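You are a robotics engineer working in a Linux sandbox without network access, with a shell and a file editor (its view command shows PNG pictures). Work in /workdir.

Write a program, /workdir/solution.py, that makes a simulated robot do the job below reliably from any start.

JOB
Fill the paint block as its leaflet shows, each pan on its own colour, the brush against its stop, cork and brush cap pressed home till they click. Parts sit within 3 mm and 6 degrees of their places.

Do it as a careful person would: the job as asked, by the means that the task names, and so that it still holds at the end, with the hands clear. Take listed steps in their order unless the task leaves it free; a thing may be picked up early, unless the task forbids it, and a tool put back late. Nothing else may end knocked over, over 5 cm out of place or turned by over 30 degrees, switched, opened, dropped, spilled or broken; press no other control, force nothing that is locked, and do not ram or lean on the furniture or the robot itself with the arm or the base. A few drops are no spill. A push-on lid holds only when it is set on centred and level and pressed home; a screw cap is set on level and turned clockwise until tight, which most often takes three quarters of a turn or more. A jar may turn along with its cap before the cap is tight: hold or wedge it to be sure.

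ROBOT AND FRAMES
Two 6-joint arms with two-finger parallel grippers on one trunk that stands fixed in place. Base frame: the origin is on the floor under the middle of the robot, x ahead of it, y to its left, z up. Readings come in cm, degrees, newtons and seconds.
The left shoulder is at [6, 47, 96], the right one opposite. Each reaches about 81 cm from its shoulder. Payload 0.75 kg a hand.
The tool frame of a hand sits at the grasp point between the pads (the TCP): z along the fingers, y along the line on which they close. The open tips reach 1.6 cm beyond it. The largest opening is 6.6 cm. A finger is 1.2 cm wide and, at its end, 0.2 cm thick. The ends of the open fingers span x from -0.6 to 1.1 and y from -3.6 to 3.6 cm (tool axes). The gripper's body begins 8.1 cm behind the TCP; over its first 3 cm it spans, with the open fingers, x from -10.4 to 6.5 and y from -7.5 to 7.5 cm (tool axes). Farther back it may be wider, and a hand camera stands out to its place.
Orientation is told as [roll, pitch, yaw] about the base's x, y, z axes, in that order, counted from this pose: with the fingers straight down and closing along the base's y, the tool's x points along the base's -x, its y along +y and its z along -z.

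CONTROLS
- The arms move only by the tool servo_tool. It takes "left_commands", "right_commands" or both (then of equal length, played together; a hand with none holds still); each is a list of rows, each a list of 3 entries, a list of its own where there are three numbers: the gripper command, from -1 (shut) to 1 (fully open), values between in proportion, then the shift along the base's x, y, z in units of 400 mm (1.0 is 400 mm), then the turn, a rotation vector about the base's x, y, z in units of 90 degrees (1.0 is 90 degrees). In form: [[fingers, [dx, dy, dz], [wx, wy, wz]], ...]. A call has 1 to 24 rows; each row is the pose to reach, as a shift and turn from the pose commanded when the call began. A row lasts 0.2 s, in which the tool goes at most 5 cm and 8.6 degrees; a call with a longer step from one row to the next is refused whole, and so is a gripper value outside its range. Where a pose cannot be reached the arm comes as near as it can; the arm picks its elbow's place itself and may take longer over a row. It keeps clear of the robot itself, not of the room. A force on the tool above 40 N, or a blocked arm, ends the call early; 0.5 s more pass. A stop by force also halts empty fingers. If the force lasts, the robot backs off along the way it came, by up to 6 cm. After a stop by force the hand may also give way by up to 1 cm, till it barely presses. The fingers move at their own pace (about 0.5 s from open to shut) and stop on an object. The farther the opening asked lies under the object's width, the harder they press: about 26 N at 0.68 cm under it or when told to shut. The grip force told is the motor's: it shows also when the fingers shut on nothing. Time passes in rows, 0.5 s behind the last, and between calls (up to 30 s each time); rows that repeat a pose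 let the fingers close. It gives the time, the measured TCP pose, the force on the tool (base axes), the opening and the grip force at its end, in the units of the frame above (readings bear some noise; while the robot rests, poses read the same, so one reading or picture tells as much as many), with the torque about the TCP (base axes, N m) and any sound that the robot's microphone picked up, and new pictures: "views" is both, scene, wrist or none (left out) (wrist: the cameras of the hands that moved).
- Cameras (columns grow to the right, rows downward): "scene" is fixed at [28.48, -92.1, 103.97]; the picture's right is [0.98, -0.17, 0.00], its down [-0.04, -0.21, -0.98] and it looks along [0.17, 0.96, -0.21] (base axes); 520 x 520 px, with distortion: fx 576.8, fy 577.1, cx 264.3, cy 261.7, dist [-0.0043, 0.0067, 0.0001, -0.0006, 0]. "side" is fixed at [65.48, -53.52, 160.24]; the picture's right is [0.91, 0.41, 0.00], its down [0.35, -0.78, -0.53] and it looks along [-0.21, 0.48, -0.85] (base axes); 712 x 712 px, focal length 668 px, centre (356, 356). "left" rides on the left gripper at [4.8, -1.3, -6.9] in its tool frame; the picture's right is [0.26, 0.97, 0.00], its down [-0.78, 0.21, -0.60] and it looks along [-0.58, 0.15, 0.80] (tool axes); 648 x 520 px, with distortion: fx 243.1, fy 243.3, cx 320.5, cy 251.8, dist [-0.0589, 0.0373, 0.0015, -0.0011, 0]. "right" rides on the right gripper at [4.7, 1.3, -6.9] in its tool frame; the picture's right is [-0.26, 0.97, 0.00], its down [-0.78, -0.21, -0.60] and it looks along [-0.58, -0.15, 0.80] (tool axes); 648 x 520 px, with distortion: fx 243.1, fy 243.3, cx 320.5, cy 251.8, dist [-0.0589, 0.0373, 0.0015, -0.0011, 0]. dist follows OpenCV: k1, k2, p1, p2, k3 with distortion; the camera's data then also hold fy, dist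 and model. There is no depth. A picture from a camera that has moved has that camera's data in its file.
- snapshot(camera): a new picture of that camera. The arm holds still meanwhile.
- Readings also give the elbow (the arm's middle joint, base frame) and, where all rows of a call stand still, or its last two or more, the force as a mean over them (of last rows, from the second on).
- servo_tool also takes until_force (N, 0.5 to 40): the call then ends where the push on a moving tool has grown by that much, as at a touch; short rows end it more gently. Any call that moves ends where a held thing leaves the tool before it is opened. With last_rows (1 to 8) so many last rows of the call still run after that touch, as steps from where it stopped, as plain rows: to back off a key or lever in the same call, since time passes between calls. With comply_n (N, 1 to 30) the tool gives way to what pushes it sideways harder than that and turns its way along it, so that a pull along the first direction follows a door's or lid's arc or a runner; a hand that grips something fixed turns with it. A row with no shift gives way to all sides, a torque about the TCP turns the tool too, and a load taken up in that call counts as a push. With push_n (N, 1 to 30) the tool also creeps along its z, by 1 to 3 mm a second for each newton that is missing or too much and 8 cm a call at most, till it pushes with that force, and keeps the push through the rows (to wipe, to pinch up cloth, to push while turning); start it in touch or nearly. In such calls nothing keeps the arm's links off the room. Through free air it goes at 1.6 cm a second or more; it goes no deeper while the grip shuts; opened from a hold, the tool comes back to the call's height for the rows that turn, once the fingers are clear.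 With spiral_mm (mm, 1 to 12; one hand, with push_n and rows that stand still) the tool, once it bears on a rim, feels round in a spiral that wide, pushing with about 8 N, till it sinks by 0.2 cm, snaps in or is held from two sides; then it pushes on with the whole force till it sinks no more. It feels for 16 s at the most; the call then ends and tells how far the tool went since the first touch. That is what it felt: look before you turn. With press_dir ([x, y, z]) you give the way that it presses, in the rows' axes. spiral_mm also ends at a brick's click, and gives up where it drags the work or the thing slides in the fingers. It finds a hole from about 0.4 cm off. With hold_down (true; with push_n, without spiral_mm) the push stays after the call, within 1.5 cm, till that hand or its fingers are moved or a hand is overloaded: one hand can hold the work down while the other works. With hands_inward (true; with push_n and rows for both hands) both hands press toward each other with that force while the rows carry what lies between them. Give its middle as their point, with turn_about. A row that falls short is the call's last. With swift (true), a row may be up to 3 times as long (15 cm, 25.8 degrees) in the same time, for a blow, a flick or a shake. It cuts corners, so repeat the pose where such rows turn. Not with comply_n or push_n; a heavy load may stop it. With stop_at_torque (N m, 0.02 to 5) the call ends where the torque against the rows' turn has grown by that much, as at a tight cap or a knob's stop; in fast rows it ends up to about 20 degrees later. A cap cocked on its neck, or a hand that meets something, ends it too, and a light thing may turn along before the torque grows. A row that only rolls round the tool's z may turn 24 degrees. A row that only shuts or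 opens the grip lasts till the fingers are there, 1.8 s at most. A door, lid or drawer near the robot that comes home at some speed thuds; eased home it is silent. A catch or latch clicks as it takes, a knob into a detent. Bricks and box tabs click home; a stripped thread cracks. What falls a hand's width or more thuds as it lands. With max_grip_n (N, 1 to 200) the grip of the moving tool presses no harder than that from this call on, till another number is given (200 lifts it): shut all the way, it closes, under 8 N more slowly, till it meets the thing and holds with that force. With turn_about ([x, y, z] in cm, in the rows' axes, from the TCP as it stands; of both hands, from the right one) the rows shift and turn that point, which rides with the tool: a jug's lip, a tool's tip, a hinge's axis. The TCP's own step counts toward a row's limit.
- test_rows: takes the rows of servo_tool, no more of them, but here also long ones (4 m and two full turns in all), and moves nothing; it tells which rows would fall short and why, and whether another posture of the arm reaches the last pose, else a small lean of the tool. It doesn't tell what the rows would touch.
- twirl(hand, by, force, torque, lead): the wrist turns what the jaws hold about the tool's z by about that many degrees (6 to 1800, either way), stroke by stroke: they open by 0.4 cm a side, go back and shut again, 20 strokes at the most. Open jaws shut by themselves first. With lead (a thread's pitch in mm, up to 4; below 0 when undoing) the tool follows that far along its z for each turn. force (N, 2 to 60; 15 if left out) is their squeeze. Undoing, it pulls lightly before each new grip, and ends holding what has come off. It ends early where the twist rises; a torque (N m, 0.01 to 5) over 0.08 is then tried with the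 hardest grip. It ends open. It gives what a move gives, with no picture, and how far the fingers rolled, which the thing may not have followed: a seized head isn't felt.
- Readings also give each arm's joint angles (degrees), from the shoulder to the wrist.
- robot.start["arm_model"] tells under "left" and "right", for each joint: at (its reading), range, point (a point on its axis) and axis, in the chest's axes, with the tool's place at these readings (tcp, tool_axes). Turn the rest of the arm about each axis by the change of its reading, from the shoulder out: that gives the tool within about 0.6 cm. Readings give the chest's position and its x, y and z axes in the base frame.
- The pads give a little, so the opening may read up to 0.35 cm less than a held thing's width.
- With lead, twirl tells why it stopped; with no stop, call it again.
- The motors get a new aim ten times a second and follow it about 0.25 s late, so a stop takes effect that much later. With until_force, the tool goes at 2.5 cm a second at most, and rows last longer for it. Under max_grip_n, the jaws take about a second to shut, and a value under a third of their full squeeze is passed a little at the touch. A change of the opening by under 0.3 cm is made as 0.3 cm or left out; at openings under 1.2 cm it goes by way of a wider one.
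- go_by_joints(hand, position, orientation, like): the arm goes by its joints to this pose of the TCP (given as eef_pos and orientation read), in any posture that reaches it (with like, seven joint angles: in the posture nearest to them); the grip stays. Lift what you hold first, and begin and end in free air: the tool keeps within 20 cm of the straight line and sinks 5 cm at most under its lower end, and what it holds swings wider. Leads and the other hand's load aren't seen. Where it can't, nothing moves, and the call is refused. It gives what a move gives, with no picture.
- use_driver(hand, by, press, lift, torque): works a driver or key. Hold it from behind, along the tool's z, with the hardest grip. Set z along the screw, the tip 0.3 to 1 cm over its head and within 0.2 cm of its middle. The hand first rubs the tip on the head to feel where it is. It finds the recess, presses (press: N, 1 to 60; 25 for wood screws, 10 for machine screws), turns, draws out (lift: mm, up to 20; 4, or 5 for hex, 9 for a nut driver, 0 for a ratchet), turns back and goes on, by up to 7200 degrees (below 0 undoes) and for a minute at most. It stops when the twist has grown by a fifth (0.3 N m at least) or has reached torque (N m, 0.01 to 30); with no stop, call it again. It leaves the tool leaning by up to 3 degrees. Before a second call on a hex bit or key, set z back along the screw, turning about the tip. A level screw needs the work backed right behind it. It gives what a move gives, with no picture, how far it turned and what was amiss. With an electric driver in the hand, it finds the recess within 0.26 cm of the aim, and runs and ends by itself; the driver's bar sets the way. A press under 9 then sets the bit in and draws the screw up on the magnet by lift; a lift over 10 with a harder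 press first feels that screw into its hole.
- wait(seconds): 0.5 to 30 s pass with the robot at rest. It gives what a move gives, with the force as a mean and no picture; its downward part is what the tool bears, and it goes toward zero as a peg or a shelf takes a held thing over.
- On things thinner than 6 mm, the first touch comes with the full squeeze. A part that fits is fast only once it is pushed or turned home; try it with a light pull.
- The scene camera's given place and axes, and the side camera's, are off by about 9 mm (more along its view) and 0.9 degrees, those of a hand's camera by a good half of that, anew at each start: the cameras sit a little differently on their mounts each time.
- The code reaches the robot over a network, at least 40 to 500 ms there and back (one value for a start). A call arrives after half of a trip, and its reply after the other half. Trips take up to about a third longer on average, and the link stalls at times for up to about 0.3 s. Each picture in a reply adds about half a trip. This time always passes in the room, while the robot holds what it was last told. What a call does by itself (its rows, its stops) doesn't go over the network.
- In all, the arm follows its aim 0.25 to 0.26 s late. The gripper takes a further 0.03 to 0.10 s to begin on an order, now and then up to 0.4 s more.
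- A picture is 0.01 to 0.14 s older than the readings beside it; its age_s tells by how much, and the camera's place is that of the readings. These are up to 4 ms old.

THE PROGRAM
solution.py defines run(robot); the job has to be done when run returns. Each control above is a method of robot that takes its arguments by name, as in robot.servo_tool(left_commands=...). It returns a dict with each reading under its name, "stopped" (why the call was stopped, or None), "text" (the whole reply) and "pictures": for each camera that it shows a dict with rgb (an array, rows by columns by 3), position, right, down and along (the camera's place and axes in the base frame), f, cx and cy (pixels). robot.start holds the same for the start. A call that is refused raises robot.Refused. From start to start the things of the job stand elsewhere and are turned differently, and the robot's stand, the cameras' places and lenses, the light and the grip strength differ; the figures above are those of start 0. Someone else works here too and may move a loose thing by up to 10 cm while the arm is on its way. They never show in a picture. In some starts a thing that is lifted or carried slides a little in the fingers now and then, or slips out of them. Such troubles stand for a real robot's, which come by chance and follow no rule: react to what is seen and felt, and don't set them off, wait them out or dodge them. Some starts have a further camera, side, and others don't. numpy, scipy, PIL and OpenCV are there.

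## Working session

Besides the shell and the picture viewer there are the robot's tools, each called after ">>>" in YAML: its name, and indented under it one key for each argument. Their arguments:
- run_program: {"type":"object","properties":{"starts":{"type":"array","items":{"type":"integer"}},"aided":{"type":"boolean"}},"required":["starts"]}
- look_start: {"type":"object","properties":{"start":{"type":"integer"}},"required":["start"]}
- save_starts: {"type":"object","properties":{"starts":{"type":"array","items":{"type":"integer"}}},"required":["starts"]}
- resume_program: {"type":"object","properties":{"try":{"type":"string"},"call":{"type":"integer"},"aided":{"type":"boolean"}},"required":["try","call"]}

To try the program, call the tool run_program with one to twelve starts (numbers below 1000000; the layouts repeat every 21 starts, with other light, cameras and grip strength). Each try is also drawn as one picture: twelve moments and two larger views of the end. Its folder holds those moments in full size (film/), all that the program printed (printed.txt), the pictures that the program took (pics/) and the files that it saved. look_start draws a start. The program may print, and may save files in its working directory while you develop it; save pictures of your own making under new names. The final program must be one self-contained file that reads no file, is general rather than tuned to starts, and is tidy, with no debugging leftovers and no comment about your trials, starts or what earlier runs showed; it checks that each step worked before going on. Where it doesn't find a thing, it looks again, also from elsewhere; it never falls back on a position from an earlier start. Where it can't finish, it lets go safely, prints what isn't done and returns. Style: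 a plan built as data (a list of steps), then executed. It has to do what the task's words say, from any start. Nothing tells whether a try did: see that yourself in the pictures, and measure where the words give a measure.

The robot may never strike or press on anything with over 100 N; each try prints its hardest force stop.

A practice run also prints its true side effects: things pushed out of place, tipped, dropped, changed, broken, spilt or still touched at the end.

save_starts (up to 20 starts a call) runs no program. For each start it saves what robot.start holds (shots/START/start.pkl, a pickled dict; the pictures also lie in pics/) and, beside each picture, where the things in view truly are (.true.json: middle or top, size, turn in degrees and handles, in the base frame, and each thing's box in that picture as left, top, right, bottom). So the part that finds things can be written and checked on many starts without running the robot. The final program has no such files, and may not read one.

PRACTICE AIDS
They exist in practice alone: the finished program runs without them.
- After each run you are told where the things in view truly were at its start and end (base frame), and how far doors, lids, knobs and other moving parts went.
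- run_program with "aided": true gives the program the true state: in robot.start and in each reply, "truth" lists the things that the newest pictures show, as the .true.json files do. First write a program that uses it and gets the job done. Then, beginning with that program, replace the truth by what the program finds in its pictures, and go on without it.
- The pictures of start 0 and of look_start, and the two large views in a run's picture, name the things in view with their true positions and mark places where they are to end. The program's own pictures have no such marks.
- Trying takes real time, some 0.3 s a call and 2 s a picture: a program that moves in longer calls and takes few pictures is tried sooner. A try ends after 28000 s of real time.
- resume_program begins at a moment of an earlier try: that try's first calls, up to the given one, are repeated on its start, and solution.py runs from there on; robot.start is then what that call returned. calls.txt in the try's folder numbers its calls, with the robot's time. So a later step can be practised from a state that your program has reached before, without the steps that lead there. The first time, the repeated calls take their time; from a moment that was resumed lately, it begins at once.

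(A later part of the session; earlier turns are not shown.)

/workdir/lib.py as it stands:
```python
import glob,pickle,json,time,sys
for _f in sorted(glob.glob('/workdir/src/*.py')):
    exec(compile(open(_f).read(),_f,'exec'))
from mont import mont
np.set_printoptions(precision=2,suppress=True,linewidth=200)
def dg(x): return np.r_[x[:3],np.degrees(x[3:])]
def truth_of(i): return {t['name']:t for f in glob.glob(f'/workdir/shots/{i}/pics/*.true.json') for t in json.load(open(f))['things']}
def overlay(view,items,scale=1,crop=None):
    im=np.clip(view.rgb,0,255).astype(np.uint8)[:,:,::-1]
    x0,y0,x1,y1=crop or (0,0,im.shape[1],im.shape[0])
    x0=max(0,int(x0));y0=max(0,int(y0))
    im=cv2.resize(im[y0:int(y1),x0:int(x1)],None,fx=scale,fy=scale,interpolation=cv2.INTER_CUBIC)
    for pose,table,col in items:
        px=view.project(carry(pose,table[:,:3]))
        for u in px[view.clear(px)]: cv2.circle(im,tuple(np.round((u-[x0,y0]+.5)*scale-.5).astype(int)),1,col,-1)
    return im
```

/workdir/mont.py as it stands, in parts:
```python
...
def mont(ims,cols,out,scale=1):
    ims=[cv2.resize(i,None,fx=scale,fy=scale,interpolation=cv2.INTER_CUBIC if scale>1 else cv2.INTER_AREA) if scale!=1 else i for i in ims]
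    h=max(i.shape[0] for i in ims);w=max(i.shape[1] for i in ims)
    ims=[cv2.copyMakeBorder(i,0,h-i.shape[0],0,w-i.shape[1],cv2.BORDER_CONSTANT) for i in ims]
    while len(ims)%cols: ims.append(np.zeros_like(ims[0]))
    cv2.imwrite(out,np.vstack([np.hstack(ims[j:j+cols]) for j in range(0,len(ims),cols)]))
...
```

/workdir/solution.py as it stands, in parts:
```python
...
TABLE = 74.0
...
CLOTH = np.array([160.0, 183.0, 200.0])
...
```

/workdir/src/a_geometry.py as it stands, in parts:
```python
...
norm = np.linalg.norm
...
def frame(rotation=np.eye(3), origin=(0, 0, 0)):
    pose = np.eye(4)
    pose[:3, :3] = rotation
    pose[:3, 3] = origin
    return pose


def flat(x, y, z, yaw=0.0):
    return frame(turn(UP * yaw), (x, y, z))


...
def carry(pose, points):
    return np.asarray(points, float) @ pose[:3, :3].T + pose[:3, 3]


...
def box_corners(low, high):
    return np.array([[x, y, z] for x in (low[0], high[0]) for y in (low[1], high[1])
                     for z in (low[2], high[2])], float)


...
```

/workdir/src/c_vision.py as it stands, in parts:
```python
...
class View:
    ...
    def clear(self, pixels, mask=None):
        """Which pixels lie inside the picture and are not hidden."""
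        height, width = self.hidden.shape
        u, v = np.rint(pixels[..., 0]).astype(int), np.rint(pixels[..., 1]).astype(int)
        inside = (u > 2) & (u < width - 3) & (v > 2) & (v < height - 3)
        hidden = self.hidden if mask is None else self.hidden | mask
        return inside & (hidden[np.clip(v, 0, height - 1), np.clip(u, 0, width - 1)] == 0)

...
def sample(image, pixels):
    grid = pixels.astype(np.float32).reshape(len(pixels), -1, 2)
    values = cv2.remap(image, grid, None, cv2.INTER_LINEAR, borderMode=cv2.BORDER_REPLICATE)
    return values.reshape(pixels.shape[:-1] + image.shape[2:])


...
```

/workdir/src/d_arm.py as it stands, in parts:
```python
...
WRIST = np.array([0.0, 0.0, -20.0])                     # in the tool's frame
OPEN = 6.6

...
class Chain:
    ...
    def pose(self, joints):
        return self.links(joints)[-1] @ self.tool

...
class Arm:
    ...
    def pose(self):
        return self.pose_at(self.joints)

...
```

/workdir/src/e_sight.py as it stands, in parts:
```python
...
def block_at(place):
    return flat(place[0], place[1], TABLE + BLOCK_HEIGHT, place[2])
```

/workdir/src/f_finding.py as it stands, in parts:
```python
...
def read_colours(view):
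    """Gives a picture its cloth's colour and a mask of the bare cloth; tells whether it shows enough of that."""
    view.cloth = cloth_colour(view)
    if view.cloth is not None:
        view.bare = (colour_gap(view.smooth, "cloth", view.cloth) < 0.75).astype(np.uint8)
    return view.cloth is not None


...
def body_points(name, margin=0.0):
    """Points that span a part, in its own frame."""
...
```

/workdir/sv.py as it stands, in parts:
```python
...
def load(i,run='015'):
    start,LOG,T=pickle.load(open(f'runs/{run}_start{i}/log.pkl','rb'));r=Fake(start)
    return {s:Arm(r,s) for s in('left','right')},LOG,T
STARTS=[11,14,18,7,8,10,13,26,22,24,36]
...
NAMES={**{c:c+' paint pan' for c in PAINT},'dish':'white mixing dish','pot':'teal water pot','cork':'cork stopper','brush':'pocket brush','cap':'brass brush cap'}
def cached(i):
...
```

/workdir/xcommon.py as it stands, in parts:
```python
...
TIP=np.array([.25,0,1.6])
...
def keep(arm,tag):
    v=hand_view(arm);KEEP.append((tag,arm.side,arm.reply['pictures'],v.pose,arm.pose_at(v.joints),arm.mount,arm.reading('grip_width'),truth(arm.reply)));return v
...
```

View /workdir/my/maps.png

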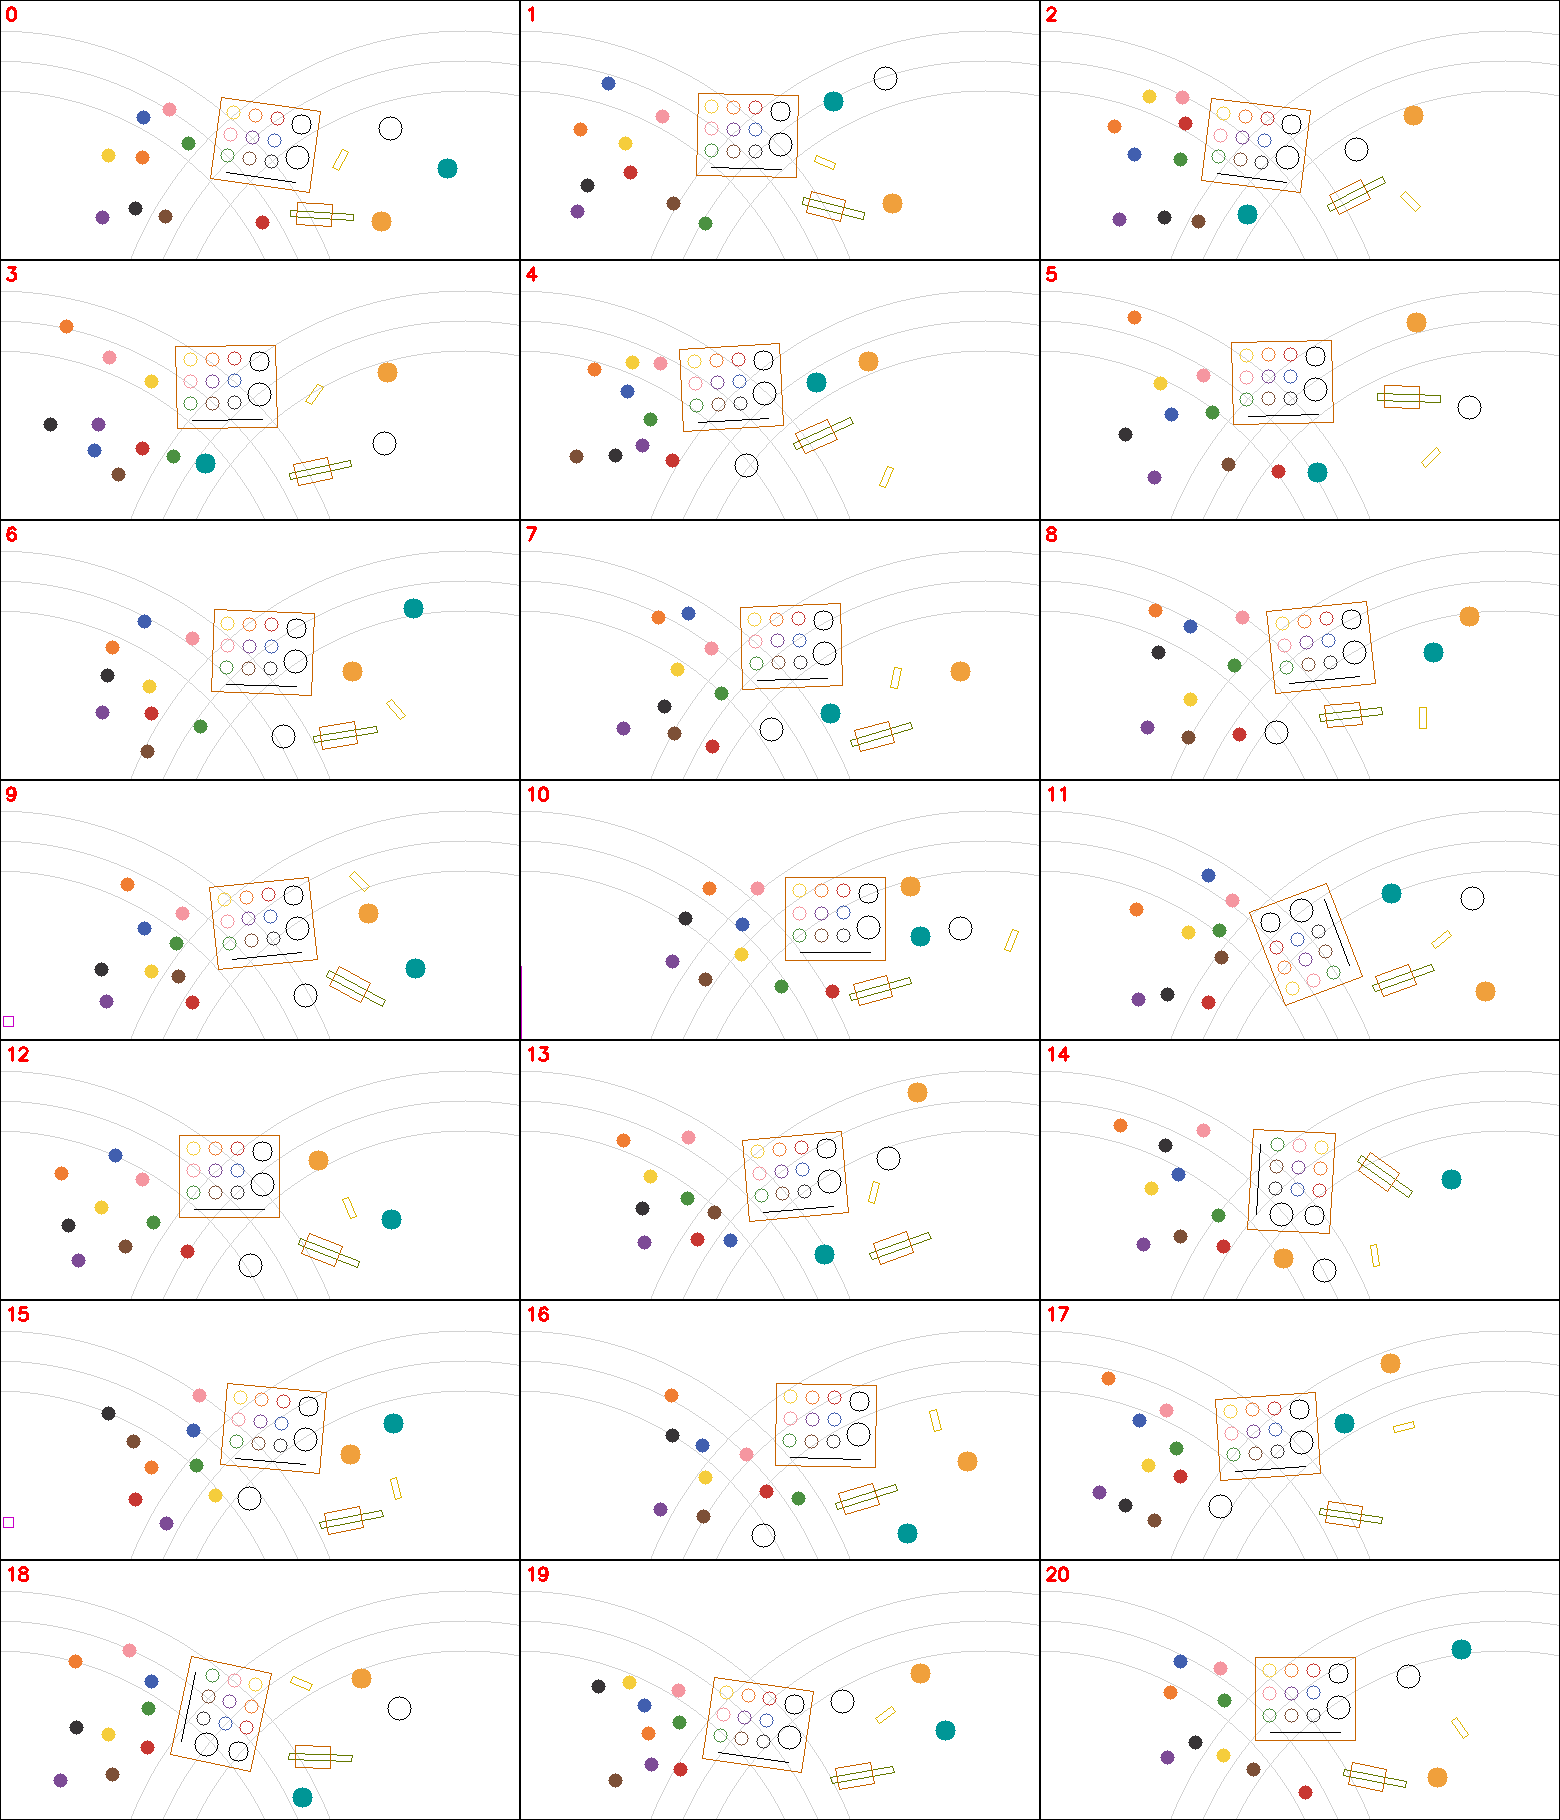

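View /workdir/start0/pics/000_side.png

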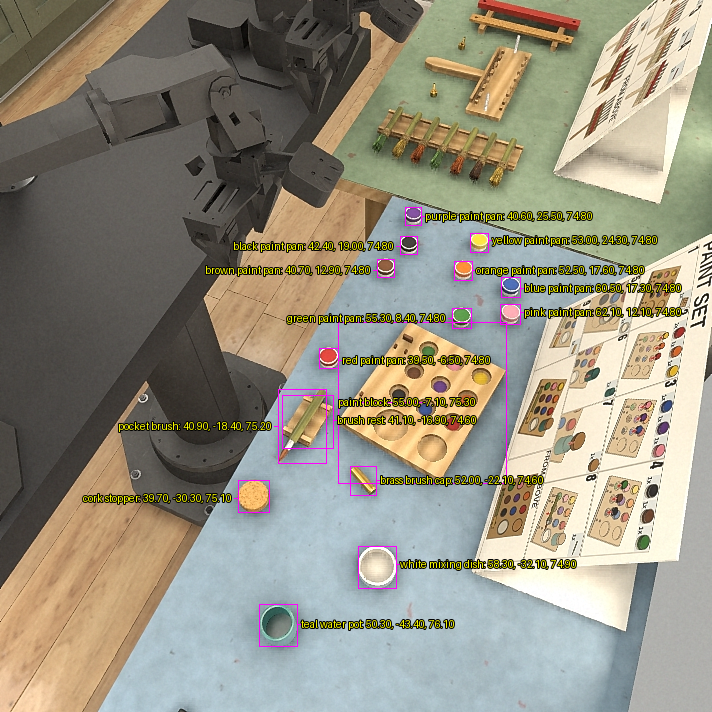

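```bash
cd /workdir && cat > g7.py <<'E'
from lib import *
a=cv2.imread('start0/pics/000_scene.png');K=pickle.load(open('runs/014_start19/keep.pkl','rb'))
print([k[0] for k in K])
b=[k for k in K if k[0]=='cap hover'][0][2]['right']['rgb'][:,:,::-1]
cv2.imwrite('my/g1.png',np.hstack([a,b]))
E
python g7.py; cat mont.py; cat maps.py | head -20
```

```text
['brush hover', 'brush over', 'brush placed', 'cap hover', 'cap over', 'cap pre', 'cap in', 'cap up', 'cap on', 'cap down', 'cap fwd', 'cap done']
import sys,cv2,numpy as np
def mont(ims,cols,out,scale=1):
    ims=[cv2.resize(i,None,fx=scale,fy=scale,interpolation=cv2.INTER_CUBIC if scale>1 else cv2.INTER_AREA) if scale!=1 else i for i in ims]
    h=max(i.shape[0] for i in ims);w=max(i.shape[1] for i in ims)
    ims=[cv2.copyMakeBorder(i,0,h-i.shape[0],0,w-i.shape[1],cv2.BORDER_CONSTANT) for i in ims]
    while len(ims)%cols: ims.append(np.zeros_like(ims[0]))
    cv2.imwrite(out,np.vstack([np.hstack(ims[j:j+cols]) for j in range(0,len(ims),cols)]))
if __name__=='__main__':
    out=sys.argv[1];cols=int(sys.argv[2]);sc=float(sys.argv[3])
    ims=[]
    for f in sys.argv[4:]:
        im=cv2.imread(f);cv2.putText(im,f.split('/')[-1][:-4],(5,20),0,.6,(0,0,255),2);ims.append(im)
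    mont(ims,cols,out,sc)
from lib import *
ims=[]
for i in range(21):
    T=truth_of(i)
    for j in (i+21,):
        if j<40: T={**truth_of(j),**T}
    im=np.full((260,520,3),255,np.uint8);s=5
    P=lambda p:(int((46-p[1])*s),int((84-p[0])*s))
    for sg in(1,-1):
        for r in (60,66,72): cv2.circle(im,P((6,47*sg)),r*s,(210,210,210),1)
    for n,t in T.items():
        c=t['centre'];y=np.radians(t.get('yaw',0));F=flat(c[0],c[1],0,y)
        def box(hx,hy,col): cv2.polylines(im,[np.array([P(p) for p in carry(F,[[-hx,-hy,0],[hx,-hy,0],[hx,hy,0],[-hx,hy,0]])])],True,col,1)
        if n=='paint block':
            box(10,8.2,(0,100,200))
            for w,(x,yy,r) in WELLS.items(): cv2.circle(im,P(carry(F,[x,yy,0])),int(r*s),PAINT.get(w,(0,0,0))[::-1],1)
            cv2.line(im,P(carry(F,[-7,-6.6,0])),P(carry(F,[7,-6.6,0])),(0,0,0),1)
        elif 'pan' in n: cv2.circle(im,P(c),7,PAINT[n.split()[0]][::-1],-1)
        elif 'dish' in n: cv2.circle(im,P(c),12,(0,0,0),1)
        elif 'pot' in n: cv2.circle(im,P(c),10,(150,150,0),-1)
```

View /workdir/my/g1.png

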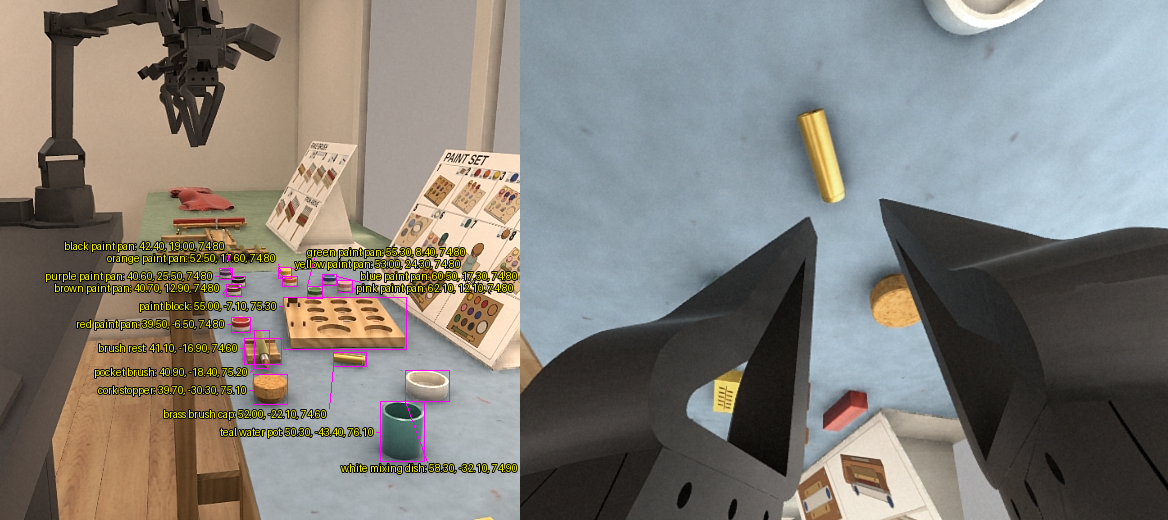

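```bash
cd /workdir && cat > src/g_bench.py <<'E'
# ---------------------------------------------------------------- a map of the table

CELL = 0.25
MAP_LOW, MAP_HIGH = np.array([20.0, -70.0]), np.array([92.0, 56.0])
MAP = np.stack(np.meshgrid(*map(np.arange, MAP_LOW, MAP_HIGH, [CELL] * 2), [TABLE], indexing="ij"), -1)[:, :, 0]
CLUTTER = 2.5                                           # the height taken for whatever is not known
LEAFLET_SLOPE = 2.3


def cells(points):
    index = np.clip(np.rint((points[..., :2] - MAP_LOW) / CELL), 0, np.array(MAP.shape[:2]) - 1).astype(np.int32)
    return index[..., 0], index[..., 1]


def disc(radius):
    return cv2.getStructuringElement(cv2.MORPH_ELLIPSE, (2 * round(radius / CELL) + 1,) * 2)


def grown(layer, radius):
    return cv2.dilate(layer.astype(np.float32), disc(radius))


def room_in(free):
    """How far each cell is from the nearest one that is not free."""
    return cv2.distanceTransform(free.astype(np.uint8), cv2.DIST_L2, 5) * CELL


def relief_of(bodies):
    """The heights over the table of convex bodies, each given by points that span it."""
    heights = np.zeros(MAP.shape[:2], np.float32)
    for points in sorted(bodies, key=lambda points: points[:, 2].max()):
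        outline = cv2.convexHull(np.stack(cells(points)[::-1], -1))
        cv2.fillConvexPoly(heights, outline, float(points[:, 2].max() - TABLE))
    return heights


def headroom(relief, tools, points):
    """How far the lowest of a hand's points stays above a relief, for each of the tool's poses."""
    world = points @ np.swapaxes(tools[..., :3, :3], -1, -2) + tools[..., None, :3, 3]
    heights = relief[cells(world)]
    return (world[..., 2] - TABLE - np.where(heights > 0, heights, -1.0)).min(-1)


def paper_white(colours, cloth):
    ratios = np.log((colours + 1) / np.minimum(COLOURS["dish"] * cloth / CLOTH, 255))
    return (np.ptp(ratios, axis=-1) < 0.12) & (ratios.mean(-1) > -0.45)


class Bench:
    """Where the table's cloth is free of everything but the kit, and how high the other things stand."""

    def __init__(self, views, kit):
        seen, bare, white = np.zeros((3,) + MAP.shape[:2])
        for view in views:
            pixels = view.pixels(MAP)
            shown = view.clear(pixels) & (norm(MAP - view.pose[:3, 3], axis=-1) < 48)
            seen += shown
            bare += shown * sample(view.bare.astype(np.float32), pixels)
            white += shown * paper_white(sample(view.smooth, pixels), view.cloth)
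        kit = relief_of(kit)
        paper = (white > 0.4 * seen) & (grown(kit, 0.5) == 0)
        _, labels, stats, _ = cv2.connectedComponentsWithStats(
            cv2.morphologyEx(paper.astype(np.uint8), cv2.MORPH_OPEN, disc(0.5)))
        paper = (stats[:, cv2.CC_STAT_WIDTH] * CELL > 12)[labels] & (labels > 0) & (MAP[..., 0] > 50)
        self.leaflet = np.maximum.accumulate(paper).cumsum(0).astype(np.float32) * CELL * LEAFLET_SLOPE
        cloth = (bare > 0.3 * seen) | (grown(kit, 1.5) > 0) | (grown(kit, 3.0) > CLUTTER)
        self.cloth = (cv2.morphologyEx(cloth.astype(np.uint8), cv2.MORPH_CLOSE, disc(0.75)) > 0) & (self.leaflet == 0)
        self.front = np.percentile(MAP[..., 0][bare > 0.5 * seen + 0.5], 1)
        self.cloth &= MAP[..., 0] > self.front
        self.clutter = ~self.cloth & (MAP[..., 0] > self.front + 1.5)


def hand_points(opening, margin=0.0):
    """Points on the fingers, the gripper's body and its cameras, in the tool's frame."""
    points = []
    for rise in (0, 0.4, 0.8, 1.3, 2, 3, 4.5, 6.5):
        xs = np.linspace(-0.24 - 0.35 * rise - margin, 0.76 + 0.2 * rise + margin, 4)
        ys = opening / 2 + np.array([0, 0.25 + 0.42 * rise + margin])
        points += [(x, side * y, TIP[2] - rise) for x in xs for y in ys for side in (-1, 1)]
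    points += [(x, y, -8.1 + margin) for x in (-3.5, 0, 3.5) for y in np.linspace(-7.5, 7.5, 7)]
    points += [(x, y, z + margin) for x, z in ((-10.4 - margin, -11), (-10.4 - margin, -8.1), (-7, -8.1),
                                               (4.5, -6), (6, -6.9), (6.5, -8.1)) for y in (-2.5, 0, 2.5)]
    return np.array(points)
E
cat > t10.py <<'E'
from sv import *
ims=[]
for i in STARTS[:9]:
    place,views,T=cached(i);vs=[v for v in views if read_colours(v)]
    kit=[carry(block_at(place),box_corners([-10,-8.2,-1.6],[10,8.2,0]))]
    for n,f in NAMES.items():
        if n=='brush' or f not in T:continue
        t=T[f];kit.append(carry(flat(*t['centre'][:2],74+LYING.get(n,0),np.radians(t.get('yaw',0))),body_points(n)))
    t0=time.time();b=Bench(vs,kit);print(i,b.front,time.time()-t0,[ (n,T[n]['centre'],T[n].get('size'),T[n].get('yaw')) for n in T if 'rest' in n or 'leaf' in n])
    im=np.zeros(MAP.shape[:2]+(3,),np.uint8);im[b.cloth]=(255,200,100);im[b.clutter]=(0,90,0);im[b.leaflet>0]=0;im[...,2]+=np.clip(b.leaflet*10+80*(b.leaflet>0),0,255).astype(np.uint8)*(~b.cloth)
    im[relief_of(kit)>0]=(0,200,255)
    ims.append(im[::-1,::-1].copy())
mont(ims,3,'my/g1.png')
E
sed -i 's/^OPEN = 6.6/TIP = np.array([0.25, 0.0, 1.6])\nOPEN = 6.6/' src/d_arm.py; python t10.py
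```

```text
11 35.25 0.5275347232818604 [('brush rest', [43.9, -25.2, 74.6], [7.0, 4.4, 1.1], -70.0), ('iris leaf quill', [28.2, 44.3, 75.2], [2.0, 2.0, 12.7], 0.0)]
14 35.5 0.5366635322570801 [('brush rest', [57.6, -21.8, 74.6], [7.0, 4.4, 1.1], -125.0), ('iris leaf quill', [39.6, 49.4, 75.2], [2.0, 2.0, 12.7], 0.0), ('paint set leaflet', [79.1, -1.2, 87.3], [42.0, 19.3, 26.5], -90.0)]
18 36.25 0.5717062950134277 [('brush rest', [44.6, -16.6, 74.6], [7.0, 4.4, 1.1], -92.0)]
7 35.75 0.536097526550293 [('brush rest', [40.7, -24.9, 74.6], [7.0, 4.4, 1.1], -74.0), ('iris leaf quill', [39.6, 44.3, 75.2], [2.0, 2.0, 12.7], 0.0)]
8 35.5 0.5384149551391602 [('brush rest', [45.0, -14.7, 74.6], [7.0, 4.4, 1.1], -84.0), ('iris leaf quill', [28.2, 44.3, 75.2], [2.0, 2.0, 12.7], 0.0)]
10 36.0 0.5461914539337158 [('iris leaf quill', [39.6, 34.3, 75.2], [2.0, 2.0, 12.7], 0.0), ('brush rest', [41.9, -24.6, 74.6], [7.0, 4.4, 1.1], -74.0)]
13 35.25 0.45261192321777344 [('brush rest', [42.4, -28.7, 74.6], [7.0, 4.4, 1.1], -70.0), ('iris leaf quill', [39.6, 44.3, 75.2], [2.0, 2.0, 12.7], 0.0)]
26 35.5 0.577233076095581 [('iris leaf quill', [39.6, 49.3, 75.2], [2.0, 2.0, 12.7], 0.0), ('paint set leaflet', [79.1, -2.0, 87.3], [42.0, 19.3, 26.5], -90.0), ('brush rest', [56.6, -26.4, 74.6], [7.0, 4.4, 1.1], -92.0)]
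22 36.0 0.5610899925231934 [('brush rest', [42.7, -15.3, 74.6], [7.0, 4.4, 1.1], -104.0)]
```

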